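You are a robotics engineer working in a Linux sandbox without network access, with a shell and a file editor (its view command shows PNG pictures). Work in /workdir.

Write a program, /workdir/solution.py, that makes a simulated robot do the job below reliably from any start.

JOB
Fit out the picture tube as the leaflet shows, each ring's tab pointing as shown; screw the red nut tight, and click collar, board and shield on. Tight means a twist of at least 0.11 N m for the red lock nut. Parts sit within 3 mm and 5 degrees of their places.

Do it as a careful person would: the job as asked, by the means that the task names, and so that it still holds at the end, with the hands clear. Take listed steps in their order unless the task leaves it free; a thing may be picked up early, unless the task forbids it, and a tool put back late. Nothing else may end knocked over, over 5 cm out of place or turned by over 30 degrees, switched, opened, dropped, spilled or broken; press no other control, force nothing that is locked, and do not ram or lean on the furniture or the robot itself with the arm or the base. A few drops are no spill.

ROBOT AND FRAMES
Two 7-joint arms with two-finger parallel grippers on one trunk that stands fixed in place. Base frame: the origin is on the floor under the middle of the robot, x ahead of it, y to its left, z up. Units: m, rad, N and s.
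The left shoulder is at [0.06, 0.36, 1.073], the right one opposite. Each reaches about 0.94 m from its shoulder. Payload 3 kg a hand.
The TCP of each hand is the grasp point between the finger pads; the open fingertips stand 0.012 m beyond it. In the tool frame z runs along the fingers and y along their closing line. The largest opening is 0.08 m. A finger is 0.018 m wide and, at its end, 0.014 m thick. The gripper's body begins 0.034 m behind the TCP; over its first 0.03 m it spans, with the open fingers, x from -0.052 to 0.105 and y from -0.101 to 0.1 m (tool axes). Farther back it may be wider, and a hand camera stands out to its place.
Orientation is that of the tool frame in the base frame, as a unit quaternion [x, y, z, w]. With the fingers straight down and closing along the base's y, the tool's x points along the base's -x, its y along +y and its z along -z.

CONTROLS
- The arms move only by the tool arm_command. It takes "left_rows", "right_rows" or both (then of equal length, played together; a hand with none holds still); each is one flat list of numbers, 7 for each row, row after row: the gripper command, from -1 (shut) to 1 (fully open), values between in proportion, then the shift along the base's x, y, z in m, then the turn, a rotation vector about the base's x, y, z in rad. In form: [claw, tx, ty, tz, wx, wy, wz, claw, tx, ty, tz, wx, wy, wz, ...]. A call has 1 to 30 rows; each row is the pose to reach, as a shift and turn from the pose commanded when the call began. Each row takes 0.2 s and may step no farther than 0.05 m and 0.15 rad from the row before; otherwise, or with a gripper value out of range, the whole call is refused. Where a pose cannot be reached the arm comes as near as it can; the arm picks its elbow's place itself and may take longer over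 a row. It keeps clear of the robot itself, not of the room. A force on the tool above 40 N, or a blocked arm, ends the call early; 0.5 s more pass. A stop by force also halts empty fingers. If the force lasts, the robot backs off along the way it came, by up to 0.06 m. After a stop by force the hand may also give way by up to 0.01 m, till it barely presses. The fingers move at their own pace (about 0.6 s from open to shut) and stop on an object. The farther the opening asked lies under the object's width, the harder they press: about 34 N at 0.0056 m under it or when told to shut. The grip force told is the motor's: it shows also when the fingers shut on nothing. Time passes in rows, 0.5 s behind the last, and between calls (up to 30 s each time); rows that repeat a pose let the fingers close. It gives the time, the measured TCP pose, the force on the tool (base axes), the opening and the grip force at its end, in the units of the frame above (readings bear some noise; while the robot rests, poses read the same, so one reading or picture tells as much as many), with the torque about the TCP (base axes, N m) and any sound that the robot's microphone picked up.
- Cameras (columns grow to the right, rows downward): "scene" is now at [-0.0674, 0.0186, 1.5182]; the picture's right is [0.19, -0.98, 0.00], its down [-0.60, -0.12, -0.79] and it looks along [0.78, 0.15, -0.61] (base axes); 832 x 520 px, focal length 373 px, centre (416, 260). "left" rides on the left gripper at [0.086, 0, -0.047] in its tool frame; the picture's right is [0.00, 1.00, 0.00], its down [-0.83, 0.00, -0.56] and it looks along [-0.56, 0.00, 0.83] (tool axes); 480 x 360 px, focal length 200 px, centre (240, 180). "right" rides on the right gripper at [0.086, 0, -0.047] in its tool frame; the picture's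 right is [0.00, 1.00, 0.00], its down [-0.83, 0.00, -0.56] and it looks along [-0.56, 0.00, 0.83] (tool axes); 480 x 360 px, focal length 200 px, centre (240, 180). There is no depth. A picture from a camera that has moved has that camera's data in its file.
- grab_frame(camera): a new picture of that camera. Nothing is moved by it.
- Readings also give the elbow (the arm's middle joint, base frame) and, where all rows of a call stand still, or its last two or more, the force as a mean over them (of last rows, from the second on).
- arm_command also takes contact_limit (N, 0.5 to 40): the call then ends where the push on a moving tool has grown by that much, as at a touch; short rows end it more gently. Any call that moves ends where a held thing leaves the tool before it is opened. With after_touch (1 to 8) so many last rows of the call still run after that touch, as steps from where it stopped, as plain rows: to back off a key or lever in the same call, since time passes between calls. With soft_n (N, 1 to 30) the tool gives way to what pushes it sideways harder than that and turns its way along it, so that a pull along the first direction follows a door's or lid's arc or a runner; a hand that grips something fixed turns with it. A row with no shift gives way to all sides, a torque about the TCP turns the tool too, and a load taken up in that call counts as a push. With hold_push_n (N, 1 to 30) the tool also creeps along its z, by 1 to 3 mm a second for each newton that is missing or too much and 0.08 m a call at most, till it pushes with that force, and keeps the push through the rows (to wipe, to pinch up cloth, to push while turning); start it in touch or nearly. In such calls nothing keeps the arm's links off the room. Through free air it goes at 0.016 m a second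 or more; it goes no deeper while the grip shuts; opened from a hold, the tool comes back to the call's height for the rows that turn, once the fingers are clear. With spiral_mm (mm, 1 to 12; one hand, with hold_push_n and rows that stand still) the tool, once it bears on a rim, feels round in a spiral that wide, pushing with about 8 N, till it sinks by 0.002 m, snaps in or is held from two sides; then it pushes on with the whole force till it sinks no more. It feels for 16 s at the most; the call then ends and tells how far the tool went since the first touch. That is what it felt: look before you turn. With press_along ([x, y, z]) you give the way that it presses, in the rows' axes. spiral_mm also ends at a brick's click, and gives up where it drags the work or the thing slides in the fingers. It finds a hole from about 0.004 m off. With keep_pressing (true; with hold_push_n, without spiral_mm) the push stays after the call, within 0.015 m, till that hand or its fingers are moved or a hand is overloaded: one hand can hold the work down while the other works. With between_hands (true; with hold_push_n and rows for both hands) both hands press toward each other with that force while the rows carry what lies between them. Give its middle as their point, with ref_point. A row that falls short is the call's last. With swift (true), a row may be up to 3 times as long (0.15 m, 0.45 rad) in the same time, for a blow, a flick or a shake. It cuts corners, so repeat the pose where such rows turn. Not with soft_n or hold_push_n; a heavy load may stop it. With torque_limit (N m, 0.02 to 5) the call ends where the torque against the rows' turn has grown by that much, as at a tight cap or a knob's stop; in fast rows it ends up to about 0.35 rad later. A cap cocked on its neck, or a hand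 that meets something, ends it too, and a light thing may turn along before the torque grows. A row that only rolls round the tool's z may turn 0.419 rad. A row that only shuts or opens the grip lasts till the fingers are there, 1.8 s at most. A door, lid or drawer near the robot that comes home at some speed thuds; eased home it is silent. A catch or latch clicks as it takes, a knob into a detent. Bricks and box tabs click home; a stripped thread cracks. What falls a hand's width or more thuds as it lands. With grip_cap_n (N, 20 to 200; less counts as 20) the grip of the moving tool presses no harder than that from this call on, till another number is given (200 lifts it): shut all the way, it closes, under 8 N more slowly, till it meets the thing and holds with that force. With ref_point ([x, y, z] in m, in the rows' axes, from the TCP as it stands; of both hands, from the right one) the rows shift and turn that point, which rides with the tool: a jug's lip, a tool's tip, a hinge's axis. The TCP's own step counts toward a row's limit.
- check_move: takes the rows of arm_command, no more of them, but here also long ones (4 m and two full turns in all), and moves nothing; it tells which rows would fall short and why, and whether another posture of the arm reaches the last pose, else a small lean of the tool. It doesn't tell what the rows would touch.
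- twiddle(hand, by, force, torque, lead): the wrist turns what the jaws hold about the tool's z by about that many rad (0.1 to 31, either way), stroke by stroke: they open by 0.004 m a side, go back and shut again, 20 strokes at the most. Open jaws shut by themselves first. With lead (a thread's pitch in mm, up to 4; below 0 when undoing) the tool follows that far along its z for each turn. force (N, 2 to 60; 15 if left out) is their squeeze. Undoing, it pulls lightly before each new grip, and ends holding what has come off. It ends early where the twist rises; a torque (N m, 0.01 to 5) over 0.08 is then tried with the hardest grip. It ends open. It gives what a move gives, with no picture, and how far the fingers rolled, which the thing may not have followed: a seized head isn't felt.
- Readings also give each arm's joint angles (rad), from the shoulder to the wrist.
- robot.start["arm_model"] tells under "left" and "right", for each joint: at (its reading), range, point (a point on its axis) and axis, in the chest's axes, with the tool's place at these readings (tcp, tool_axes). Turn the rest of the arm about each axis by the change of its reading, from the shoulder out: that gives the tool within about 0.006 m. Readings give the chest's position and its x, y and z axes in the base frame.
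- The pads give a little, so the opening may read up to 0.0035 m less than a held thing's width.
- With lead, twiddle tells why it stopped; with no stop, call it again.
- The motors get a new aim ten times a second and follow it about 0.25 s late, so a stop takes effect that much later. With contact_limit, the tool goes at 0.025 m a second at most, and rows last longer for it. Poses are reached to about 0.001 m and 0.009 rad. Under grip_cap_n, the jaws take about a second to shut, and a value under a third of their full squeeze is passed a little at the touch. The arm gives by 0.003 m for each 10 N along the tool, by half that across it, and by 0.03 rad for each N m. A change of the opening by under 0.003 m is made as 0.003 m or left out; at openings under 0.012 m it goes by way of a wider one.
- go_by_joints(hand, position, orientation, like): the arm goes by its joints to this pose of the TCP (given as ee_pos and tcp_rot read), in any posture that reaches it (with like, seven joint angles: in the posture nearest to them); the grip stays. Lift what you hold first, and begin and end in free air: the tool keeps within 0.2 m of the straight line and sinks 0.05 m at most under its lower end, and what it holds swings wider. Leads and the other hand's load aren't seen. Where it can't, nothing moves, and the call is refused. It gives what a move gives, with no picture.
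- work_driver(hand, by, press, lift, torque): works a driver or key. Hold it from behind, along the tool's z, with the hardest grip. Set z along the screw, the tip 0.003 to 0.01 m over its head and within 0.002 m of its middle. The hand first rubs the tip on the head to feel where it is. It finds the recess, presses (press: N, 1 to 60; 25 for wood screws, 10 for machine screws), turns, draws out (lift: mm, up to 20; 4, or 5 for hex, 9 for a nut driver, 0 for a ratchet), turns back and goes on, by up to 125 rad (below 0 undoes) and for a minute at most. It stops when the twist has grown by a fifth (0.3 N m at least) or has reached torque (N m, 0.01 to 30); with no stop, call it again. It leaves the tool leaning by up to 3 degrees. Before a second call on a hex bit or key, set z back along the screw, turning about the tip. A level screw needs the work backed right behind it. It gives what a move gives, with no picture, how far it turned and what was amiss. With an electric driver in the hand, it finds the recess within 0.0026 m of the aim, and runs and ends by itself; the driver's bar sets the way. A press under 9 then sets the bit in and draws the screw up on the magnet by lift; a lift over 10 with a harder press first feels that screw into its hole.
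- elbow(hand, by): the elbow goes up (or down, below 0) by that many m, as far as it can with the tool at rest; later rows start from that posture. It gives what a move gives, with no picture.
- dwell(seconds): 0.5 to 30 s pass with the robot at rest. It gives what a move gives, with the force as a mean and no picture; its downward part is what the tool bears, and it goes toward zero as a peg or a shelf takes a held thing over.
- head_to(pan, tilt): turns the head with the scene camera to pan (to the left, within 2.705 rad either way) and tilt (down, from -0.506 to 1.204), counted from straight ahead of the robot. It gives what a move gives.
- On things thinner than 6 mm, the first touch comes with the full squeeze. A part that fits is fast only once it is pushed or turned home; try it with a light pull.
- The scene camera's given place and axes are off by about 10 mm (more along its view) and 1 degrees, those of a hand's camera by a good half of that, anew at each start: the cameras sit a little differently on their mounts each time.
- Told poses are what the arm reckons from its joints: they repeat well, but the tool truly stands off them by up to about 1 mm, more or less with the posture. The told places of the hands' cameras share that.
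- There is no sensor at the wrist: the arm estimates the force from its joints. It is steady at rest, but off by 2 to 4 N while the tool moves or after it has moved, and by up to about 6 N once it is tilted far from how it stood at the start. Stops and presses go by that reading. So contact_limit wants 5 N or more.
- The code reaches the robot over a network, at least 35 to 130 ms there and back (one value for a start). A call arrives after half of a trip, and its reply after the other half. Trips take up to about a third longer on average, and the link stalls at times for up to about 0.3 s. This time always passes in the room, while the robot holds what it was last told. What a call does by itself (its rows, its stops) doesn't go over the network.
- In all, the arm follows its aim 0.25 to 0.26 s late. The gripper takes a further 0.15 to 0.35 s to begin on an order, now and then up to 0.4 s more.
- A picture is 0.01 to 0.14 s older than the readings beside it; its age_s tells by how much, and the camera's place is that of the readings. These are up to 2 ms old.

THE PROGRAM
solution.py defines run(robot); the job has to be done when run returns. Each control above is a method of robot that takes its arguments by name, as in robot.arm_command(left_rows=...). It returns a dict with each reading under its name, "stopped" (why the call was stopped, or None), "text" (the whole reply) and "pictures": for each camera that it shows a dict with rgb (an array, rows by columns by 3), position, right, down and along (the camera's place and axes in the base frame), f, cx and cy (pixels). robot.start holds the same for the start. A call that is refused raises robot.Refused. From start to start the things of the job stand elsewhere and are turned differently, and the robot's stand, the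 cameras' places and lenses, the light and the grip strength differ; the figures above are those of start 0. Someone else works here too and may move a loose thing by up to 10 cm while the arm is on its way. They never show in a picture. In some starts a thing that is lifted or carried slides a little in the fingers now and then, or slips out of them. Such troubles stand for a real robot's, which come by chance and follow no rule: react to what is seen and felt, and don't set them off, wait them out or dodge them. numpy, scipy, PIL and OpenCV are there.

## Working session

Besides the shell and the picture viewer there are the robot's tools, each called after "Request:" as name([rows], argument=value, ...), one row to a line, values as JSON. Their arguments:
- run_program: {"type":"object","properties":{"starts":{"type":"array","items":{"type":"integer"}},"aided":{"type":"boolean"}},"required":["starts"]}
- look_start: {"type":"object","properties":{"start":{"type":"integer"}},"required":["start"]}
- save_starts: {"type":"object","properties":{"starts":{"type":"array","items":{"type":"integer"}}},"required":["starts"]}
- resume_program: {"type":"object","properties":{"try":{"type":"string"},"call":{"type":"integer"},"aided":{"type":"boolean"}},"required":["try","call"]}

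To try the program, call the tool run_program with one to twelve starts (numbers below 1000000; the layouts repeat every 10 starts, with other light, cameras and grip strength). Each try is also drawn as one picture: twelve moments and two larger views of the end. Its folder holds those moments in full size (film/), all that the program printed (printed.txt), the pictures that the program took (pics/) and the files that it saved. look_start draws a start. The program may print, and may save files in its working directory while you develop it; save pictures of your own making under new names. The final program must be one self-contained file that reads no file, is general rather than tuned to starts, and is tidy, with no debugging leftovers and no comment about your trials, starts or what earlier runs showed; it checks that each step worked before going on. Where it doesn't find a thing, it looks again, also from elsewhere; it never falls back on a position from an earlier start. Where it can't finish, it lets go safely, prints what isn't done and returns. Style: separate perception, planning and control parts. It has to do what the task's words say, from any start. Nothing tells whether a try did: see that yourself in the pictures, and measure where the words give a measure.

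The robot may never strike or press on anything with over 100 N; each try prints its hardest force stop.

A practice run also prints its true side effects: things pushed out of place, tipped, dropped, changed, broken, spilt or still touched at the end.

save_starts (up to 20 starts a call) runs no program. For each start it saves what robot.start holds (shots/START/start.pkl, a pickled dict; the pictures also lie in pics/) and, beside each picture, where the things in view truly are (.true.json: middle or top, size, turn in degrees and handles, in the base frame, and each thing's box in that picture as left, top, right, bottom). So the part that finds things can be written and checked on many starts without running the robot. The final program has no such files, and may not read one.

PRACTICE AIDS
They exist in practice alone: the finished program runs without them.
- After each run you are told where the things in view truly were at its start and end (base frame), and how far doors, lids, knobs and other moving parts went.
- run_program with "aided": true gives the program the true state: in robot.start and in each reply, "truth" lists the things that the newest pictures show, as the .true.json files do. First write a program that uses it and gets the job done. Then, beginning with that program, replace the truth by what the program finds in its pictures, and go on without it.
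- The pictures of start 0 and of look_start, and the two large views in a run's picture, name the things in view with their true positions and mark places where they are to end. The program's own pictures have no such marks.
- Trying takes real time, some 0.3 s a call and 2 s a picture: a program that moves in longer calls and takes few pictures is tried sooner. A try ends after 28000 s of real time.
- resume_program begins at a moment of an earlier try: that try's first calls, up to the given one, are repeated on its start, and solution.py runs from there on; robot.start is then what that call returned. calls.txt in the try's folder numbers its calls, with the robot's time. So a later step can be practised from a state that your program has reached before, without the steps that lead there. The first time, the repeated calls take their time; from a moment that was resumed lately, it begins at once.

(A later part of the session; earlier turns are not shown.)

```bash
cd /workdir && cat src/52_grasps.py src/54_planner.py
```

```text
class Grasp:
    """A way to hold a part.

    The pads meet it at `site`, `depth` beyond the tool point (both in mm), the camera lies
    opposite to the bearing `yaw`, and the hand leans by `lean` about the closing line.
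    In the part's frame, `approach` is the tool's pose before the fingers shut, `tool` that after.
    """

    def __init__(self, site, yaw, lean, depth, width, cost=0.0, skew=0.0):
        self.site, self.yaw, self.lean, self.width = np.array(site) * MM, yaw * DEG, lean * DEG, width * MM
        self.tool, self.approach = (tool_pose(self.site, self.yaw + turn, (0, self.lean)) @ pose((0, 0, -depth * MM))
                                    for turn in (0, skew * DEG))
        self.opening = 80 * MM if skew else min(self.width + 14 * MM, 80 * MM)
        self.cost = cost + (lean / 25) ** 2


def round_grasps(kind, height, depths, width, leans):
    """Grasps from all sides but that of a tab; the first of the depths is the best."""
    yaws = [yaw for yaw in range(0, 360, 15) if kind not in RINGS or abs(wrap(yaw, 180)) <= 45]
    return [Grasp((0, 0, height), yaw, lean, depth, width, 0.5 * rank)
            for yaw in yaws for lean in leans for rank, depth in enumerate(depths)]


def flat_grasps(height, depths, sizes, offsets, leans, skews=(0,)):
    """Grasps across either side of a rectangle, at its middle or off it.

    A skewed grasp turns the part square as the fingers shut.
    """
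    grasps = []
    for yaw, offset, skew in itertools.product((0, 90, 180, 270), offsets, skews):
        length, width = np.roll(sizes, yaw // 90)
        site = apply(upright(UP * height, yaw * DEG), np.array([offset, 0, 0]))
        cost = abs(offset) / 15 + abs(skew) / 10 + 0.3 * (length < width)
        if width / np.cos(skew * DEG) + 18 * np.tan(abs(skew) * DEG) < 73:
            grasps += [Grasp(site, yaw, lean, depth, width, cost + 0.5 * rank, skew)
                       for lean in leans for rank, depth in enumerate(depths)]
    return grasps


def coil_grasps():
    """Grasps across the wire, off the middle of a side so that the palm passes the neck."""
    sides = [(side + sign * offset, cost) for side, offsets, cost in
             ((0, (30, 36), 0), (180, (30, 36), 0), (90, (25,), 1.5), (270, (25,), 1.5)) for offset in offsets for sign in (-1, 1)]
    bearings, costs = np.transpose(sides)
    return [Grasp(point / MM, np.arctan2(way[1], way[0]) / DEG + flip, 0, 7.8, 10, cost)
            for point, way, cost in zip(*COIL.shape[0].line(bearings * DEG), costs) for flip in (0, 180)]


@functools.lru_cache(maxsize=None)
def grasps_for(kind, fitting):
    """The grasps with which a kind of part can be fitted, or else those that can shift it."""
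    steep = (0, -15, 15, -25, 25, -35, 35, -42, 42, -49, 49)
    slight = (0, -10, 10, -18, 18, -25, 25, -32, 32)
    if kind is COIL:
        return coil_grasps()
    if kind is YOKE and fitting:
        grasps = round_grasps(kind, 70, (7, 10.5), 28.6, (0, -10, 10))
        return [grasp for grasp in grasps if abs(wrap(grasp.yaw - np.pi)) < 50 * DEG]
    if kind is YOKE:
        return round_grasps(kind, 66, (4,), 28.6, steep)
    if kind is BOARD and fitting:
        return flat_grasps(13.75, (3, 6), (66, 56), (0,), (0,))
    if kind is BOARD:
        return flat_grasps(13.75, (3, 6), (66, 56), (0, -12, 12, -20, 20), steep, (0, -12, 12, -24, 24))
    if kind is SHIELD:
        return flat_grasps(9, (7, 9), (27.6, 37.6), (0,), (0,) if fitting else slight)
    if kind is COLLAR and fitting:  # the fingertips have to stay clear of the nut
        return [grasp for lean in slight[:5] for grasp in round_grasps(kind, 4.5, (10.3 + abs(lean) / 14,), 31.4, (lean,))]
    if kind is COLLAR:
        return round_grasps(kind, 4.5, (9, 10.5), 31.4, slight)
    if kind is NUT:
        return round_grasps(kind, 4.5, (7, 9), 39.4, slight)
    return round_grasps(kind, 2.1, (9.4, 10.6), 2 * kind.shape[0].radii[0] / MM, slight)


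PINCH_OPENING = 40 * MM


def fingertips(gap):
    """The corners of the fingertips in the tool frame."""
    return np.array([(x, side * (gap / 2 + y), FINGERTIP)
                     for x in (-9 * MM, 9 * MM) for y in (0, 14 * MM) for side in (-1, 1)])


def squared(grip, grasp, kind):
    """A part's pose in the tool frame as the shut fingers leave it: centred, and flat against the pads."""
    wanted = inverse(grasp.tool)
    site = apply(grip, grasp.site)
    if kind not in RINGS:
        grip = wanted
    return shifted(grip, site * [1, 0, 1] - apply(grip, grasp.site))


class Transfer:
    """A plan to take a part with an arm and a grasp, and to bring it to the pose `goal` (its seat if it `fits`)."""

    def __init__(self, arm, grasp, goal, fits, cost):
        self.arm, self.grasp, self.goal, self.fits, self.cost = arm, grasp, goal, fits, cost
        self.opening = grasp.opening

    def start(self, frame):
        return frame @ self.grasp.approach


def press_pose(yaw, lean):
    """The pose of the shut hand with the lowest part of its fingertips at the origin."""
    tool = tool_pose((0, 0, 0), yaw, lean)
    return tool @ pose((*np.sign(tool[2, :2].round(6)) * (8 * MM, 12 * MM), -FINGERTIP))


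PRESSES = np.array([press_pose(yaw * DEG, np.array([side, lean]) * DEG) for yaw in range(0, 360, 10)
                    for lean in (-56, -42, -28, -14, 0, 14, 28, 35, 42, 49, 56, 63) for side in range(-40, 41, 8)])


class Drag:
    """A plan to slide a part under the shut fingertips, which press on `site` (in its frame) and `turn` on the way."""

    fits, opening = False, 14 * MM

    def __init__(self, arm, site, press, shift, turn, cost):
        self.arm, self.site, self.press, self.shift, self.turn, self.cost = arm, site, press, shift, turn, cost

    def start(self, frame):
        return self.tool(apply(frame, self.site), 0)

    def tool(self, point, share):
        """The tool pose after a share of the way from `point`."""
        return upright(point + share * self.shift, share * self.turn) @ self.press


def line(start, end, step=0.04, winding=0):
    """The rows from one tool pose to another; `winding` adds full turns to the shortest way round."""
    (yaw, lean), (end_yaw, end_lean) = yaw_and_lean(start), yaw_and_lean(end)
    shift, turn = end[:3, 3] - start[:3, 3], wrap(end_yaw - yaw) + 2 * np.pi * winding
    count = int(max(norm(shift) / step, np.hypot(1.05 * turn, norm(end_lean - lean)) / 0.14)) + 1
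    return [tool_pose(start[:3, 3] + k * shift, yaw + k * turn, lean + k * (end_lean - lean))
            for k in np.arange(1, count + 1) / count]


class Planner:
    """Chooses grasps, viewpoints and ways that keep the arms in reach and clear of the scene."""

    def __init__(self, scene, arms):
        self.scene, self.arms = scene, arms

    def clearances(self, centres, radii, without=None):
        """For each row of spheres, how far each sphere stays over the floor and from all else."""
        points = centres.reshape(-1, 3)
        over = (points[:, 2] - self.scene.floor(points)).reshape(centres.shape[:2]) - radii
        apart = self.scene.distance(points, without, np.tile(radii, len(centres)) + 0.03)
        return over, apart.reshape(centres.shape[:2]) - radii

    def rest_pose(self, arm):
        """Where an idle hand waits."""
        return tool_pose(np.r_[arm.chain.shoulder[:2] + (0.34, 0), self.scene.table.level + 0.33])

    def rate(self, arm, tools, gaps, without=None, lifts=(0.0, 0.05), costs=0.0, most=150):
        """The cost of each tool pose with the way up from it; infinite if out of reach or in collision.

        Only the `most` poses that are easiest to reach are looked at closely.
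        """
        tools = np.asarray(tools)
        costs, gaps = np.array(np.broadcast_to(costs, len(tools))), np.broadcast_to(gaps, len(tools))
        wrists = tools[:, :3, 3] - 0.2 * tools[:, :3, 2]
        costs[norm(wrists - arm.chain.shoulder) > 0.82] = np.inf
        for other in self.arms:
            costs[(norm(wrists[:, :2] - self.rest_pose(other)[:2, 3]) < 0.3) & (other is not arm)] = np.inf
        wanted = np.where(Chain.RADII > 0.02, 20 * MM, 7 * MM)
        for lift in lifts:
            chosen = np.flatnonzero(np.isfinite(costs))
            if len(chosen):
                joints, strain = arm.chain.solve(raised(tools[chosen], lift))
                costs[chosen] += strain / len(lifts)
                best = np.argsort(costs[chosen])[:most]
                costs[np.delete(chosen, best)] = np.inf
                chosen, joints = chosen[best], joints[best]
                over, apart = self.clearances(arm.chain.spheres(joints, gaps[chosen]), Chain.RADII, without)
                crowding = 3 * np.maximum(1 - apart / wanted, 0).max(1) ** 2
                clear = (apart.min(1) > 0.7 * MM) & ((over - 3 * MM * (Chain.RADII > 0)).min(1) > -0.3 * MM)
                costs[chosen] += np.where(clear, crowding, np.inf)
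        return costs

    def resting(self, part):
        """A part's pose, lifted out of the floor if it was seen slightly too low."""
        skin = apply(part.frame, part.kind.skin)
        return raised(part.frame, np.clip((self.scene.floor(skin) - skin[:, 2]).max(), 0, 4 * MM))

    def release_pose(self, kind, goal, grasp_tool):
        """The tool pose at which a part bound for its seat `goal` is let go."""
        tool = goal @ grasp_tool
        lowest = self.scene.tube.frame[2, 3] + (0.087 if kind is COIL else LOWEST_OVER_NECK)
        if kind is NUT:
            tool = raised(tool, self.scene.tube.frame[2, 3] + THREAD_START - goal[2, 3])
        return raised(tool, max(lowest - tool[2, 3], 0))

    def hover_height(self, kind, seat):
        """How far over its seat a part is lined up."""
        top = self.scene.tube.frame[2, 3] + self.scene.tube.kind.height
        return top - seat[2, 3] + {COIL: 0.055, YOKE: 0.02}.get(kind, 0.012)

    def _transfers(self, arm, part, goals, fitting, goal_costs=0.0):
        """The ways in which an arm can bring a part to one of the `goals`."""
        frame, grasps = self.resting(part), grasps_for(part.kind, fitting)
        costs = self.rate(arm, [frame @ grasp.approach for grasp in grasps], [grasp.opening for grasp in grasps],
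                          part, costs=[grasp.cost + 2 * part.misses.count(grasp) for grasp in grasps], most=400)
        best = [i for i in np.argsort(costs)[:60 if fitting else 14] if np.isfinite(costs[i])]
        pairs = list(itertools.product([grasps[i] for i in best], goals))
        if not pairs:
            return []
        costs = np.add.outer(costs[best] + 0.4 * arm.parked, np.broadcast_to(goal_costs, len(goals))).ravel()
        costs += [0.15 * abs(wrap(yaw_of(goal) - yaw_of(frame))) for _, goal in pairs]
        tools = [self.release_pose(part.kind, goal, grasp.tool) if fitting else goal @ grasp.tool for grasp, goal in pairs]
        lift = self.hover_height(part.kind, goals[0]) if fitting else 0.05
        lift -= tools[0][2, 3] - (goals[0] @ pairs[0][0].tool)[2, 3]
        gaps = [grasp.width + 6 * MM if fitting else grasp.opening for grasp, _ in pairs]
        costs = self.rate(arm, tools, gaps, part, (0.0, lift), costs, most=300)
        return [Transfer(arm, *pair, fitting, cost) for pair, cost in zip(pairs, costs) if np.isfinite(cost)]

    def fitting(self, part):
        """The best transfer of a part straight to its seat, or None."""
        turns = np.arange(0, 2 * np.pi - 0.01, part.kind.period or 20 * DEG)
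        goals = [self.scene.seat_of(part) @ upright((0, 0, 0), turn) for turn in turns]
        transfers = [transfer for arm in self.arms for transfer in self._transfers(arm, part, goals, True)]
        return min(transfers, key=lambda transfer: transfer.cost, default=None)

    def free_spots(self, arm, part):
        """Poses on the table or the ring board at which an arm may set a part down, and their costs."""
        table, radius = self.scene.table, part.kind.radius
        points = apply(table.frame, np.array(list(itertools.product(*(spread(-h, h, 0.01) for h in table.half), [0]))))
        points = points[(table.inset(points) > radius + 0.02) & (apply(inverse(table.frame), points)[:, 0] < 0.06 - radius)]
        points[:, 2] = self.scene.floor(points)
        rim = [self.scene.floor(points + (radius + 3 * MM) * heading(angle)) for angle in np.arange(8) * np.pi / 4]
        room = self.scene.distance(points + 6 * MM * UP, part) - radius
        fitter = min(self.arms, key=lambda other: norm(self.scene.tube.frame[:3, 3] - other.chain.shoulder))
        stretch, own = (norm(points[:, :2] - some.chain.shoulder[:2]) for some in (fitter, arm))
        costs = (2 * np.maximum(1 - room / 0.05, 0) ** 2 + 2 * norm(points - part.frame[:3, 3])
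                 + 40 * np.maximum(stretch - 0.74, 0) + 10 * np.maximum(own - 0.76, 0))
        costs[(np.abs(rim - points[:, 2]).max(0) > MM) | (room < 6 * MM) | (stretch > 0.79) | (own > 0.88)] = np.inf
        spots = []
        while len(spots) < 24 and np.isfinite(costs.min()):
            best = costs.argmin()
            spots.append((points[best] + MM * UP, costs[best]))
            costs[norm(points - points[best]) < 0.025] = np.inf
        turns = yaw_of(part.frame) + np.arange(12) * 30 * DEG
        return [upright(point, turn) for point, _ in spots for turn in turns], [cost for _, cost in spots for _ in turns]

    def shifting(self, part, sake=None):
        """The best transfer of a part to a free spot from where it can be fitted, or None.

        It may be shifted for the `sake` of another part, which then has to be free for fitting.
        """
        transfers = []
        for arm in self.arms:
            goals, costs = self.free_spots(arm, part)
            transfers += self._transfers(arm, part, goals, False, costs)
        frame, tried, found = part.frame, [], []
        for transfer in sorted(transfers, key=lambda transfer: transfer.cost):
            if len(tried) < (8 if found else 40) and not any(transfer.goal is goal for goal in tried):
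                tried.append(transfer.goal)
                part.frame = transfer.goal
                sequel = self.fitting(sake or part)
                if sequel:
                    found.append((transfer.cost + sequel.cost, len(found), transfer))
        part.frame = frame
        return min(found)[2] if found else None

    def awkwardness(self, part, points):
        """How hard a part would be to take at these points of the table: far off, or hemmed in."""
        stretch = np.min([norm(points[:, :2] - arm.chain.shoulder[:2]) for arm in self.arms], 0)
        room = self.scene.distance(points + 0.055 * UP, part, 0.2)
        return 30 * np.maximum(stretch - 0.74, 0) + 8 * np.maximum(1 - room / 0.13, 0) ** 2

    def dragging(self, part):
        """A Drag that brings a flat part to an easier place, or None."""
        if part.kind not in FLAT_TOPS:
            return None
        foot = np.r_[part.frame[:2, 3], self.scene.table.level]
        shifts = np.array([length * heading(bearing * DEG)
                           for length in (0.02, 0.035, 0.05, 0.07, 0.1, 0.13) for bearing in range(0, 360, 12)])
        track = foot + np.multiply.outer(np.linspace(0, 1, 9), shifts)
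        room = self.scene.distance(track.reshape(-1, 3) + 8 * MM * UP, part).reshape(track.shape[:2])
        gain = self.awkwardness(part, foot[None]) - self.awkwardness(part, track[-1])
        useful = (gain > 0.3) & (room.min(0) > min(0.9 * part.kind.radius, room[0, 0] - 2 * MM))
        useful &= self.scene.table.inset(track[-1]) > part.kind.radius
        frame, found = self.resting(part), []
        top = apply(frame, UP * FLAT_TOPS[part.kind])
        sites = apply(inverse(frame), top - 4 * MM * unit(shifts))  # behind the middle, lest the part tip
        slant = 2 * (1 + PRESSES[:, 2, 2])
        for arm in self.arms:
            starts = self.rate(arm, shifted(PRESSES, top), 0.0, part, (0.0, 0.04), slant, most=1500)
            drags = [Drag(arm, sites[j], PRESSES[i], shifts[j], turn * DEG, starts[i] - 2 * gain[j] + abs(turn) / 60)
                     for i in np.argsort(starts)[:8] if np.isfinite(starts[i])
                     for j in np.flatnonzero(useful) for turn in (0, -20, 20, -40, 40)]
            for share in (1.0, 0.5, 0.25, 0.75, 0.0):
                if drags:
                    tools = [drag.tool(apply(frame, drag.site), share) for drag in drags]
                    for drag, cost in zip(drags, self.rate(arm, tools, 0.0, part, (0.0,), most=3000)):
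                        drag.cost += cost / 2
                    drags = [drag for drag in drags if np.isfinite(drag.cost)]
            found += drags
        return min(found, key=lambda drag: drag.cost, default=None)

    def centring(self, coil):
        """A Drag that slides the coil to the middle of the tube's base, pressing where it sticks out."""
        shift = (self.scene.seat_of(coil) - coil.frame)[:3, 3] * [1, 1, 0]
        drags = []
        for site, along in zip(*COIL.shape[0].line(np.arange(0, 360, 10) * DEG)):
            outward = coil.frame[:3, :3] @ np.cross(along, UP)
            askew = 1 + unit(coil.frame[:3, :3] @ (site * [1, 1, 0])) @ unit(shift)
            for lean, side in itertools.product((10, 20, 30), (1, -1)):
                press = tool_pose((0, 0, 0), np.arctan2(*(side * outward[1::-1])), (0, side * lean * DEG))
                press = press @ pose((-side * 4 * MM, 0, -FINGERTIP - COIL.shape[0].radius))
                drags += [Drag(arm, site, press, shift, 0.0, 6 * askew + lean / 30) for arm in self.arms]
        for arm in self.arms:
            mine = [drag for drag in drags if drag.arm is arm]
            for drag, cost in zip(mine, self.rate(arm, [drag.start(coil.frame) for drag in mine], Drag.opening, coil)):
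                drag.cost += cost
        best = min(drags, key=lambda drag: drag.cost)
        if np.isinf(best.cost):
            raise Failed("no hand gets at the coil")
        return best

    def next_move(self, part):
        """The plan that brings a part to its seat, or else nearer to being fitted; None if there is none."""
        plan = self.fitting(part) or self.shifting(part)
        if plan is None or not plan.fits and plan.cost > 6:
            return self.dragging(part) or plan
        return plan

    def still_good(self, part, plan):
        """Whether a plan can be carried out with the part where it is now known to lie."""
        gap = 0.0 if isinstance(plan, Drag) else plan.opening
        return self.rate(plan.arm, [plan.start(self.resting(part))], gap, part, (0.0, 0.04))[0] < max(plan.cost, 3) + 1

    def spot_for_load(self, arm):
        """A free pose on the table for the part that an arm holds, or else the one that it came from."""
        goals, costs = self.free_spots(arm, arm.load)
        if goals:
            tools = np.array(goals) @ inverse(arm.grip)
            costs = self.rate(arm, tools, arm.gap + 12 * MM, arm.load, (2 * MM, 0.04), costs)
            if np.isfinite(costs.min()):
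                return goals[costs.argmin()]
        return arm.taken_at @ arm.grip

    def feasible(self, arm, tool):
        """Whether an arm can bring what it holds to a tool pose, if only just."""
        joints, strain = arm.chain.solve(tool[None])
        apart = self.clearances(arm.chain.spheres(joints, arm.gap), Chain.RADII, arm.load)[1]
        return np.isfinite(strain[0]) and apart.min() > -3 * MM

    @staticmethod
    def carried(part, grip):
        """The grip to reckon with in placing a part: the coil is left to droop, as it levels out on landing."""
        if part.kind is not COIL:
            return grip
        level = pose(turn=(0, np.pi, 0))
        site = apply(inverse(grip), 7.8 * MM * UP)
        return level @ upright(-7.8 * MM * UP, yaw_of(level @ grip)) @ pose(-site)

    def wrench(self, nut):
        """The arm and the upright tool pose with which the nut is turned."""
        point = apply(self.scene.tube.frame, UP * (LOWEST_OVER_NECK + 4 * MM))
        arm = min(self.arms, key=lambda arm: norm(point - arm.chain.shoulder))
        tools = np.array([tool_pose(point, yaw * DEG) for yaw in range(0, 360, 15)])
        roll = arm.chain.solve(tools)[0][:, 6] - (arm.chain.low[6] + arm.chain.high[6]) / 2
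        costs = self.rate(arm, tools, 52 * MM, nut, costs=np.abs(roll))
        if np.isinf(costs.min()):
            raise Failed("no hand gets round the nut")
        return arm, tools[costs.argmin()]

    def pinch(self, ring, frame):
        """The arm and the tool pose whose fingers, in shutting, sweep a ring's tab to where `frame` has it."""
        grasps = [Grasp((32, 0, 2.1), yaw, lean, 9.4, 9.5) for yaw in (0, 180) for lean in range(-40, 41, 8)]
        options = []
        for arm in self.arms:
            costs = self.rate(arm, [frame @ grasp.tool for grasp in grasps], PINCH_OPENING, ring,
                              costs=[grasp.cost + 0.4 * arm.parked for grasp in grasps])
            options.append((costs.min(), arm, frame @ grasps[costs.argmin()].tool))
        cost, arm, tool = min(options, key=lambda option: option[0])
        if np.isinf(cost):
            raise Failed(f"no hand gets at the tab of the {ring.kind.name}")
        return arm, tool

    def glances(self, arm, part, target, gap):
        """The poses from which a part is looked at on the way to a tool pose; the last lies right over that."""
        options = list(itertools.product((-35, 35, -20, 20, 0), (0.085, 0.06)))
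        tools = [nudged(target, np.r_[UP * height, UP * turn * DEG]) for turn, height in options]
        costs = self.rate(arm, tools, gap, None, (0.0,), [-abs(turn) / 35 - 10 * height for turn, height in options])
        return [tools[costs.argmin()]] * bool(np.isfinite(costs.min())) + [raised(target, 0.04)]

    def viewpoint(self, arm, point, distance, bearing, pitch):
        """A tool pose from which the camera sees a point, as near as may be to the wish.

        The camera is to look along `bearing`, `pitch` away from straight down.
        """
        camera = arm.mount
        changes = np.array(list(itertools.product(np.arange(-6, 6) * 30, (-10, 0, 12, 24), (1, 1.2, 1.45, 1.75))))
        tools = []
        for turn, flatter, farther in changes:
            tool = tool_pose(point, bearing + turn * DEG, (0, np.arccos(camera[2, 2]) - pitch - flatter * DEG))
            tools.append(tool @ pose(-camera[:3, 3] - distance * farther * camera[:3, 2]))
        costs = np.abs(changes[:, 0]) / 40 + np.abs(changes[:, 1]) / 25 + 3 * (changes[:, 2] - 1)
        costs = self.rate(arm, tools, arm.gap, arm.load, (-0.015, 0.02), costs, most=200)
        return tools[costs.argmin()] if np.isfinite(costs.min()) else None

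    def _load_points(self, arm):
        """Points of the held part in the tool frame, also as they would hang if it drooped."""
        if arm.load is None:
            return np.zeros((0, 3))
        skin = arm.load.kind.skin
        points = apply(arm.grip, skin[::len(skin) // 50 + 1])
        return np.r_[points, points + np.outer(0.25 * norm(points[:, :2]), UP)]

    def _way_cost(self, arm, tools):
        """The cost of a way (the first pose is its start); infinite if it is blocked."""
        tools = np.array(tools)
        joints, strain = arm.chain.solve(tools)
        stretch = norm(tools[:3, :3, 3] - 0.2 * tools[:3, :3, 2] - arm.chain.shoulder)
        strain[:3] = np.where(np.isinf(strain[:3]) & (stretch <= max(stretch[0], 0.7)), 0, strain[:3])
        if np.isinf(strain).any() or np.abs(np.diff(joints, axis=0)).max() > 0.7:
            return np.inf
        load = self._load_points(arm)
        centres = np.concatenate([arm.chain.spheres(joints, max(arm.gap, arm.opening)),
                                  load @ tools[:, :3, :3].transpose(0, 2, 1) + tools[:, None, :3, 3]], 1)
        radii = np.r_[Chain.RADII, np.zeros(len(load))]
        clear = np.minimum(*self.clearances(centres, radii, arm.load)).min(1)
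        for other in self.arms:
            if other is not arm:
                theirs = other.chain.spheres(other.joints[None], other.gap)[0]
                apart = norm(centres[:, radii > 0.01, None] - theirs[Chain.RADII > 0.01]) - Chain.RADII[Chain.RADII > 0.01]
                clear = np.minimum(clear, (apart.min(2) - radii[radii > 0.01]).min(1) - 0.02)
        steps = np.arange(len(clear))
        ends = np.minimum(clear[0] + 4 * MM * steps, clear[-1] + 4 * MM * steps[::-1])
        if (clear < np.minimum(12 * MM, ends - 6 * MM)).any():
            return np.inf
        cost = len(tools) + 12 * (np.maximum(1 - clear / 0.03, 0) ** 2).sum() + 0.5 * strain.sum()
        if arm.load is not None:  # what may slip is carried over the table, well within its edges
            cost += 60 * np.maximum(0.1 - self.scene.table.inset((tools @ arm.grip)[:, :3, 3]), 0).sum()
        return cost

    def _detour(self, arm, tool, height, pull, side=0.0, rise=1.0, lean=1.0):
        """Two stops that lead away from a tool pose.

        The first lies the share `rise` of the way up to `height` over the table.  The second lies at
        that height, drawn in toward the shoulder and to the `side`, with that share of the lean.
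        """
        climb = max(self.scene.table.level + height - tool[2, 3], 0)
        inward = unit((arm.chain.shoulder - tool[:3, 3]) * [1, 1, 0])
        tools = shifted(np.tile(raised(tool, rise * climb), (10, 1, 1)), np.outer(np.arange(10) * 0.02, inward))
        first = tools[np.argmin(arm.chain.solve(tools)[1] + 0.3 * np.arange(10))]
        position = first[:3, 3] + (1 - rise) * climb * UP + pull * inward + side * np.cross(UP, inward)
        yaw, tilt = yaw_and_lean(tool)
        return [first, tool_pose(position, yaw, lean * tilt)]

    def way(self, arm, goal):
        """Rows that take an arm from where it is to a tool pose through free air."""
        start = arm.aim
        joints = arm.chain.solve(np.array([start, goal]))[0]
        turn = wrap(yaw_and_lean(goal)[0] - yaw_and_lean(start)[0])
        winding = round((np.diff(joints[:, 0] - joints[:, 6])[0] * arm.chain.axes[0, 2] - turn) / (2 * np.pi))
        plain = [[option] * 2 for option in itertools.product((0.0, 0.12, 0.2, 0.27, 0.33, 0.39), (0.0, 0.1))]
        random = np.random.default_rng(0).uniform((0.1, -0.03, -0.12, 0, 0), (0.42, 0.2, 0.12, 1, 1), (400, 2, 5))
        best, best_cost = None, np.inf
        for number, (leave, arrive) in enumerate([*plain, *random]):
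            if best and number % 40 == len(plain) and best_cost < len(best) + 0.2 * number + 12:
                break
            stops = [start, *self._detour(arm, start, *leave), *self._detour(arm, goal, *arrive)[::-1], goal]
            rows = [row for leg, (first, second) in enumerate(zip(stops, stops[1:]))
                    if leg == 2 or norm(step_between(first, second)) > 1e-6
                    for row in line(first, second, winding=winding * (leg == 2))]
            cost = self._way_cost(arm, [start, *rows]) if len(rows) < best_cost else np.inf
            if cost < best_cost:
                best, best_cost = rows, cost
        if best is None:
            raise Failed(f"the {arm.hand} arm has no free way")
        return best
```

```bash
cd /workdir && cat src/40_scene.py src/42_tracking.py src/60_control.py src/20_parts.py
```

```text
class Part(Body):
    """A thing of the job.  `views` holds the views taken of it where it now lies."""

    def __init__(self, kind, seat=None):
        super().__init__(kind, None)
        self.seat, self.lost, self.views, self.misses, self.inspections = seat, True, [], [], 0


class Scene:
    """What is known of the table and of all that is on it."""

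    def __init__(self, table):
        self.table, self.clutter, self.fixtures = table, None, []
        self.tube, self.tray = Part(TUBE), Part(TRAY)
        self.parts = [Part(kind, seat) for kind, seat in LEAFLET]
        self.loose = list(self.parts)

    @property
    def things(self):
        return [self.tube, *self.loose, self.tray]

    def others(self, *without):
        return [thing for thing in self.things if thing.frame is not None and thing not in without]

    def seat_of(self, part):
        return self.tube.frame @ part.seat

    def height_on_neck(self, part):
        """How far over its seat a part sits round the neck; infinite if it is elsewhere."""
        offset = part.frame[:3, 3] - self.seat_of(part)[:3, 3]
        return offset[2] if norm(offset[:2]) < 8 * MM else np.inf

    def burdens(self, part):
        """The loose parts that lie on a part or against it."""
        return [other for other in self.loose if other is not part and other.frame is not None
                and part.distance(apply(other.frame, other.kind.skin), 0.01).min() < 3 * MM
                and other.frame[2, 3] > part.frame[2, 3] - 3 * MM]

    def mount(self, part):
        """From now on the part counts as a piece of the tube."""
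        self.loose.remove(part)
        shape = self.tube.kind.shape + [Moved(solid, part.seat) for solid in part.kind.shape]
        self.tube.kind = Kind(TUBE.name, shape, TUBE.period, TUBE.mistakes)

    def floor(self, points):
        """The level of the table or the ring board under each point."""
        on_tray = self.tray.frame is not None and Area(self.tray.frame, TRAY.shape[0].high[:2]).inset(points) > -MM
        return self.table.level + TRAY.shape[0].high[2] * on_tray

    def distance(self, points, without=None, reach=0.1):
        """The distance of points from all but the floor; beyond `reach`, a lower bound of it.

        Walls are assumed behind the table and a little beyond its ends.  Till the things on it
        are mapped, the whole table counts as covered.
        """
        local = apply(inverse(self.table.frame), points)
        distances = np.minimum(self.table.half[0] - local[:, 0], self.table.half[1] + 0.23 - np.abs(local[:, 1]))
        if self.clutter is None:
            return np.minimum(distances, np.maximum(local[:, 2] - 0.24, -self.table.inset(points)))
        bodies = self.others(without, self.tray) + self.fixtures
        if self.tray.frame is not None:
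            bodies.append(Body(POSTS, self.tray.frame))
        return np.min([distances, self.clutter.distance(points), *(body.distance(points, reach) for body in bodies)], 0)


SEARCH_ORDER = [kind.name for kind in (TUBE, COIL, YOKE, BOARD, *RINGS, NUT, SPACER, COLLAR, TRAY, SHIELD)]


def find_things(scene, things, views, area):
    """Searches an area for some lost things, the plainest first."""
    for name in SEARCH_ORDER:
        wanted = [thing for thing in things if thing.lost and thing.kind.name == name]
        if wanted:
            known = [thing for thing in scene.things if not thing.lost]
            taken = [thing for thing in known if not {thing.kind, wanted[0].kind} & {TRAY, COIL}]
            for thing, fit in zip(wanted, search(wanted[0].kind, views, area, known, taken, len(wanted))):
                thing.frame, thing.views, thing.lost = fit.frame, list(fit.views), False


def review(scene, views, area):
    """Checks that the things in an area show at their places, and searches it for those that do not."""
    for thing in scene.others():
        if area.inset(thing.frame[:3, 3]) > 0:
            near = best_views(views, thing.frame[:3, 3], 2)
            doubt = [MM, MM, MM, 0.2 * DEG, 0.2 * DEG, 0.5 * DEG]
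            if near and not Fit(thing.kind, near, thing.frame, doubt, others=scene.others(thing), search=False).good:
                thing.lost = True
    if views:
        find_things(scene, scene.things, views, area)


def confirm(scene, part, views):
    """Measures a loose part anew in close views; it counts as lost if it is not where it was."""
    mirrors = part.kind in SHINY and np.isfinite(scene.height_on_neck(part))
    options = dict(others=scene.others(part), turned=part.kind is YOKE, mirrors=mirrors)
    fit = measure(part.kind, views, part.frame, 4 * MM, **options)
    moved = norm(fit.frame[:3, 3] - part.frame[:3, 3])
    part.lost = not fit.good or moved > 12 * MM
    if not part.lost:
        part.views = views + part.views[:3] * bool(moved < 5 * MM)
        whole = measure(part.kind, part.views, fit.frame, 1.5 * MM, **options)
        part.frame = (whole if whole.support > 0.8 * fit.support else fit).frame


def level_axes(tool, point):
    """A pose at `point` with y along the hand's closing line and x level."""
    across = unit(np.cross(tool[:3, 1], UP))
    frame = pose(point)
    frame[:3, :3] = np.c_[across, tool[:3, 1], np.cross(across, tool[:3, 1])]
    return frame


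def held_pose(scene, part, grip, view):
    """The pose of a held part in the tool frame, or None if it does not show there."""
    pivot = level_axes(view.tool, apply(view.tool, 7 * MM * UP))
    spin = 1 if part.kind.period else 0.01
    doubts = {"firm": [1 * MM, 0.3 * MM, 0.5 * MM, 0.7 * DEG, 2 * DEG, 2 * DEG * spin],
              "slid": [4 * MM, 0.5 * MM, 4 * MM, 1.5 * DEG, 12 * DEG, 5 * DEG * spin]}
    if part.kind is COIL:
        doubts["firm"][3:], doubts["slid"][3:] = np.array([(6, 2, 3), (12, 8, 6)]) * DEG
    firm, slid = (Fit(part.kind, [view], view.tool @ grip, doubt, pivot, scene.others(part), mirrors=part.kind in SHINY)
                  for doubt in doubts.values())
    fit = slid if slid.merit > firm.merit + 0.12 else firm
    return inverse(view.tool) @ fit.frame if fit.good else None


def track_tube(scene, views, slack, hidden_by=()):
    """Measures the tube anew where it stands; it counts as lost if it is not there."""
    doubt = [slack, slack, slack if slack > 2 * MM else 0.05 * MM, 0.02 * DEG, 0.02 * DEG, 5 * slack]
    fit = Fit(scene.tube.kind, views, scene.tube.frame, doubt, others=[*scene.others(scene.tube), *hidden_by], search=slack > 2 * MM)
    scene.tube.lost = fit.support < 0.45
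    if not scene.tube.lost:
        scene.tube.frame = fit.frame


def fitted_pose(scene, part, goal, views):
    """Where a part that was brought to the tube has ended up, or None if it is not on the tube."""
    def fit(height, side, rise, tilt, turn):
        doubt = [side, side, rise, tilt, tilt, turn if part.kind.period else 0.1 * DEG]
        return Fit(part.kind, views, raised(goal, height), doubt, others=scene.others(part), mirrors=part.kind in SHINY)
    play = 3 * MM if part.kind in (COIL, SHIELD) else 0.8 * MM
    lean = min(10 * DEG, 8 * MM / part.kind.radius) if part.kind in (COIL, BOARD, SHIELD) else 1 * DEG
    fits = [fit(0.0, play / 2, 1.5 * MM, 0.7 * DEG, 5 * DEG)]
    fits[0].merit += 0.1
    fits += [fit(height, play, 5 * MM, lean, 15 * DEG) for height in (8 * MM, 20 * MM, 34 * MM)]
    best = max(fits, key=lambda fit: fit.merit + fit.good)
    return best.frame if best.good else None


def misfit(part, frame, goal):
    """How far a part is from its place; 1 is about as much as is allowed."""
    step = step_between(goal, frame)
    aside = norm(step[:2]) if part.kind is COIL else 0  # the neck centres all the others
    turn = abs(wrap(step[5], part.kind.period)) if part.kind.period else 0
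    return max(aside / (2.7 * MM), abs(step[2]) / (4.5 * MM), norm(step[3:5]) / (6 * DEG), turn / (4.7 * DEG))


# ======================================================================================
# Control
# ======================================================================================

class Link:
    """The line to the robot; it keeps the latest readings and counts the clicks that were heard."""

    def __init__(self, robot):
        self.robot, self.readings, self.clicks = robot, robot.start, 0

    def call(self, control, **arguments):
        try:
            reply = getattr(self.robot, control)(**arguments)
        except self.robot.Refused as refusal:
            raise Failed(f"{control} was refused: {refusal}") from refusal
        if "left_ee_pos" in reply:
            self.readings = reply
        self.clicks += "heard: snap" in reply["text"]
        return reply


class Arm:
    """One arm with its hand and camera.

    `aim` is the pose that it was last told, `opening` the finger gap that it was last told,
    `load` the part that it holds, `grip` that part's pose in the tool frame, and `taken_at`
    the tool pose at which it took it.
    """

    GIVE = 0.62 * MM  # how far the aim lies beyond the tool for each newton of a push

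    def __init__(self, link, hand):
        self.link, self.hand = link, hand
        start = link.readings
        chest = pose(start["chest position"], Rotation.from_matrix(np.transpose(start["chest axes"])).as_rotvec())
        self.chain = Chain(start["arm_model"][hand], chest)
        self.aim, self.opening = self.tool, self.gap
        self.mount = inverse(self.tool) @ camera_pose(start["pictures"][hand])
        self.load, self.grip, self.taken_at, self.parked = None, None, None, False

    def _read(self, name):
        return np.array(self.link.readings[f"{self.hand}_{name}"], float)

    @property
    def tool(self):
        return pose(self._read("ee_pos"), Rotation.from_quat(self._read("tcp_rot")).as_rotvec())

    @property
    def joints(self):
        return self._read("joint angles")

    @property
    def gap(self):
        return float(self._read("finger_gap"))

    @property
    def force(self):
        return self._read("contact_force")

    def view(self, picture=None):
        if picture is None:
            picture = self.link.call("grab_frame", camera=self.hand)["pictures"][self.hand]
        return View(picture, self.hand, camera_pose(picture) @ inverse(self.mount), self.gap)

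    def _send(self, steps, **options):
        """Plays rows, given as steps from the aim, and keeps the aim true to the arm."""
        claw = float(np.clip(self.opening / 0.04 - 1, -1, 1))
        rows = [float(number) for step in steps for number in (claw, *step)]
        reply = self.link.call("arm_command", **{f"{self.hand}_rows": rows}, **options)
        self.aim, self.parked = nudged(self.aim, steps[-1]), False
        off = step_between(self.aim, self.tool)
        if reply["stopped"] or norm(off[:3]) > 2 * MM:
            self.aim = nudged(self.aim, np.r_[off[:3], off[3:] * (1 if norm(off[3:]) > 0.02 else 0.2)])
        else:
            self.aim = nudged(self.aim, 0.15 * off)
        if self.load is not None and self.opening == 0 and ("thing left" in reply["text"] or self.gap < 3 * MM):
            self.load.frame, self.load.lost = self.tool @ self.grip, True
            name, self.load = self.load.kind.name, None
            raise Failed(f"the {name} slipped out of the fingers")
        return reply

    def follow(self, tools, **options):
        """Goes through tool poses; returns the reason if it was stopped on the way."""
        tools = list(tools)
        while tools:
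            steps, last = [], self.aim
            while tools and len(steps) < 30 and (not steps or norm(steps[-1][3:]) < 2.6):
                step = step_between(last, tools[0])
                excess = max(norm(step[:3]) / 0.048, norm(step[3:]) / 0.146)
                last = nudged(last, step / np.ceil(excess)) if excess > 1 else tools.pop(0)
                steps.append(step_between(self.aim, last))
            reply = self._send(steps, **options)
            off = step_between(last, self.tool)
            if reply["stopped"] or norm(off[:3]) > 0.012 or norm(off[3:]) > 0.08:
                return reply["stopped"] or "it fell short"
        return None

    def travel(self, tools):
        """Goes through tool poses in free air and comes to rest."""
        trouble = self.follow([*tools, tools[-1]])
        if trouble:
            raise Failed(f"the {self.hand} arm did not get through ({trouble})")

    def move(self, tool, step=0.04):
        self.travel(line(self.aim, tool, step))

    def settle(self, tool):
        """Goes to a pose close by, as exactly as it can."""
        self.move(tool)
        for _ in range(2):
            off = step_between(self.tool, tool)
            if norm(off[:2]) < 0.3 * MM and norm(off[3:]) < 0.5 * DEG:
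                break
            self._send([0.7 * off] * 2)

    def feel(self, shift, limit=6):
        """Goes slowly by `shift`; returns whether it stopped at a touch."""
        return self.follow(line(self.aim, shifted(self.aim, shift), 5 * MM), contact_limit=limit) is not None

    def set_fingers(self, opening):
        self.opening = opening
        self._send([np.zeros(6)] * 2)
        if opening > 0:
            self.load = None

    def regrip(self, height):
        """Takes a new hold a little higher on the part between the fingers, which must bear on something."""
        part, frame = self.load, self.tool @ self.grip
        self.set_fingers(self.gap + 6 * MM)
        self.move(raised(self.aim, height))
        self.set_fingers(0)
        self.load, self.grip = part, inverse(self.tool) @ frame

    def press(self, force, tools=None, **options):
        """Pushes straight down for two seconds or while going through poses, then eases off."""
        steps = [step_between(self.aim, tool) for tool in tools] if tools else [np.zeros(6)] * 10
        if not self._send(steps, hold_push_n=force, press_along=[0, 0, -1], **options)["stopped"]:
            self._send([np.r_[UP * self.GIVE * self.force[2] * share, 0, 0, 0] for share in (0.5, 0.9, 0.9)])

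    def twist(self, angle, torque):
        """Screws on what lies between the jaws; returns whether the torque was met."""
        reply = self.link.call("twiddle", hand=self.hand, by=angle, force=15, torque=torque, lead=1.0)
        self.aim, self.opening = self.tool, self.gap
        return "rose to the torque" in reply["text"]

    def raise_elbow(self):
        """Brings the elbow back up, where the planner expects it, if it has swung aside."""
        upright_elbow = self.chain.forward(self.chain.solve(self.aim[None])[0])[1][0, 3]
        if upright_elbow[2] - self._read("elbow")[2] > 0.015:
            self.link.call("elbow", hand=self.hand, by=0.15)
@functools.lru_cache(maxsize=None)
def hand_kind(gap):
    """The palm and the fingers of a hand in its tool frame, with the fingers `gap` mm apart."""
    shape = [Box(None, (-19, 19), (-101, 101), (-100, -34))]
    for side in (-1, 1):
        shape += [Box(None, (-9.5, 9.5), sorted((side * (gap / 2 - 0.5), side * (gap / 2 + 14))), (-10, 12)),
                  Box(None, (-11, 11), sorted((side * (gap / 2 + 1), side * (gap / 2 + 26))), (-34, -8))]
    return Kind("hand", shape)


def magnet_ring(colour):
    return Kind(f"{colour} ring", [Cone(colour, 21.3, (0, 4.2), bore=14.8),
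                                   Box(colour, (20.5, 36), (-4.75, 4.75), (0, 4.2))])


TUBE = Kind("tube", [
    Box("dark", (-85.9, 85.9), (-106, 106), (0, 18.6)),
    Box("dark", (-83, 83), (-103, 103), (18.6, 22), sharp=False),
    Box("dark", (-66, 66), (-80, 80), (22, 48), sharp=False),
    Box("dark", (-56, 56), (-68, 68), (48, 66), sharp=False),
    Cone("dark", (62, 45), (66, 88), sharp=False),
    Cone("grey", (45, 30), (88, 102), sharp=False),
    Cone("grey", (30, 17), (102, 118), sharp=False),
    Cone("grey", (17, 11), (118, 131), sharp=False),
    Cone("grey", 11.1, (131, 202.5)),
    Cone("grey", (11.1, 8), (202.5, 204.5), sharp=False),
    Cone("black", 4.7, (204.5, 214.2)),
    Box("red", (-57, -46), (-9, 9), (70, 84), sharp=False),
    *(Box(colour, (31, 44.7), (-5.75, 5.75), (92, 102.8), yaw=bearing * DEG)
      for colour, bearing in (("red", 0), ("black", 120), ("black", -120)))], mistakes=[np.pi])
COIL = Kind("coil", [Loop("blue", (76.3, 96.3), 5)], np.pi)
YOKE = Kind("yoke", [
    Cone("white", 42.5, (0, 4)),
    Cone("copper", 40.5, (4, 9)),
    Cone("copper", (40.5, 27), (9, 16.5)),
    Cone("black", 26.5, (16.5, 36)),
    Cone("white", 22, (36, 40)),
    Cone("white", 14.3, (40, 76), bore=11.5),
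    Box("tan", (23, 33.7), (-11.8, 11.8), (21, 35)),
    Box("white", (40, 44), (7, 11), (-6, 3)),
    Box("white", (40, 44), (-11, -7), (-6, 3))])
RINGS = PURPLE, GREEN, YELLOW = [magnet_ring(colour) for colour in ("purple", "green", "yellow")]
SPACER = Kind("spacer", [Cone("white", 19.5, (0, 4.2), bore=14.5)], 0)
NUT = Kind("nut", [Cone("red", 19.7, (0, 9), bore=14.6)], 0)
COLLAR = Kind("collar", [Cone("steel", 15.7, (8.8, 9), bore=11.3), Cone(None, 15.7, (0, 8.8), bore=11.3)], 0)
BOARD = Kind("board", [
    Cone("black", 9, (0, 13)),
    Box("brown", (-33, 33), (-28, 28), (13, 14.5)),
    Box("black", (-18, 6), (-17, 17), (14.5, 18.5)),
    Box("white", (25.7, 32.3), (-12, 12), (14.5, 22.5)),
    Cone("blue", 2.5, (14.5, 22.5), at=(28, 21)),
    Cone("blue", 2.5, (14.5, 22.5), at=(28, -21))], mistakes=[np.pi])
SHIELD = Kind("shield", [Box("steel", (-13.8, 13.8), (-18.8, 18.8), (13.4, 13.6)),
                         Box(None, (-13.8, 13.8), (-18.8, 18.8), (0, 13.4))], np.pi, [np.pi / 2])
POSTS = Kind("posts", [Cone("black", radius, z, at=(x, y)) for x in (14, -54) for y in (-100, -33.3, 33.3, 100)
                       for radius, z in ((16, (8, 16)), (14, (16, 18.5)))])
TRAY = Kind("ring board", [Box(None, (-92.5, 92.5), (-135, 135), (0, 8)), *POSTS.shape], np.pi)

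# The leaflet: each part with its place in the tube's frame, in the order of fitting.
LEAFLET = [(kind, upright(np.array([x, 0, z]) * MM, yaw * DEG)) for kind, x, z, yaw in (
    (COIL, 0, 22, 0), (YOKE, 0, 104, 0),
    (PURPLE, 0, 144, -90), (SPACER, 0, 148.2, 0),
    (GREEN, 0, 152.4, 0), (SPACER, 0, 156.6, 0),
    (YELLOW, 0, 160.8, 90), (SPACER, 0, 165, 0),
    (NUT, 0, 169.2, 0), (COLLAR, 0, 180, 0), (BOARD, 0, 205, 0), (SHIELD, -6, 219.7, 0))]
CLICKING = (COLLAR, BOARD, SHIELD)
SHINY = (COLLAR, SHIELD)
FLAT_TOPS = {BOARD: 18.5 * MM, SHIELD: 13.6 * MM}  # where fingertips can press on their middles
LATEST_TOUCH = {YOKE: 30 * MM, COLLAR: 5 * MM}  # how far over its seat a well-aimed part may first bear
THREAD_START = 174 * MM  # where the nut's underside meets the thread
LOWEST_OVER_NECK = 183.5 * MM  # the lowest tool point at which the palm clears the neck
FINGERTIP = 12.4 * MM  # beyond the tool point
```

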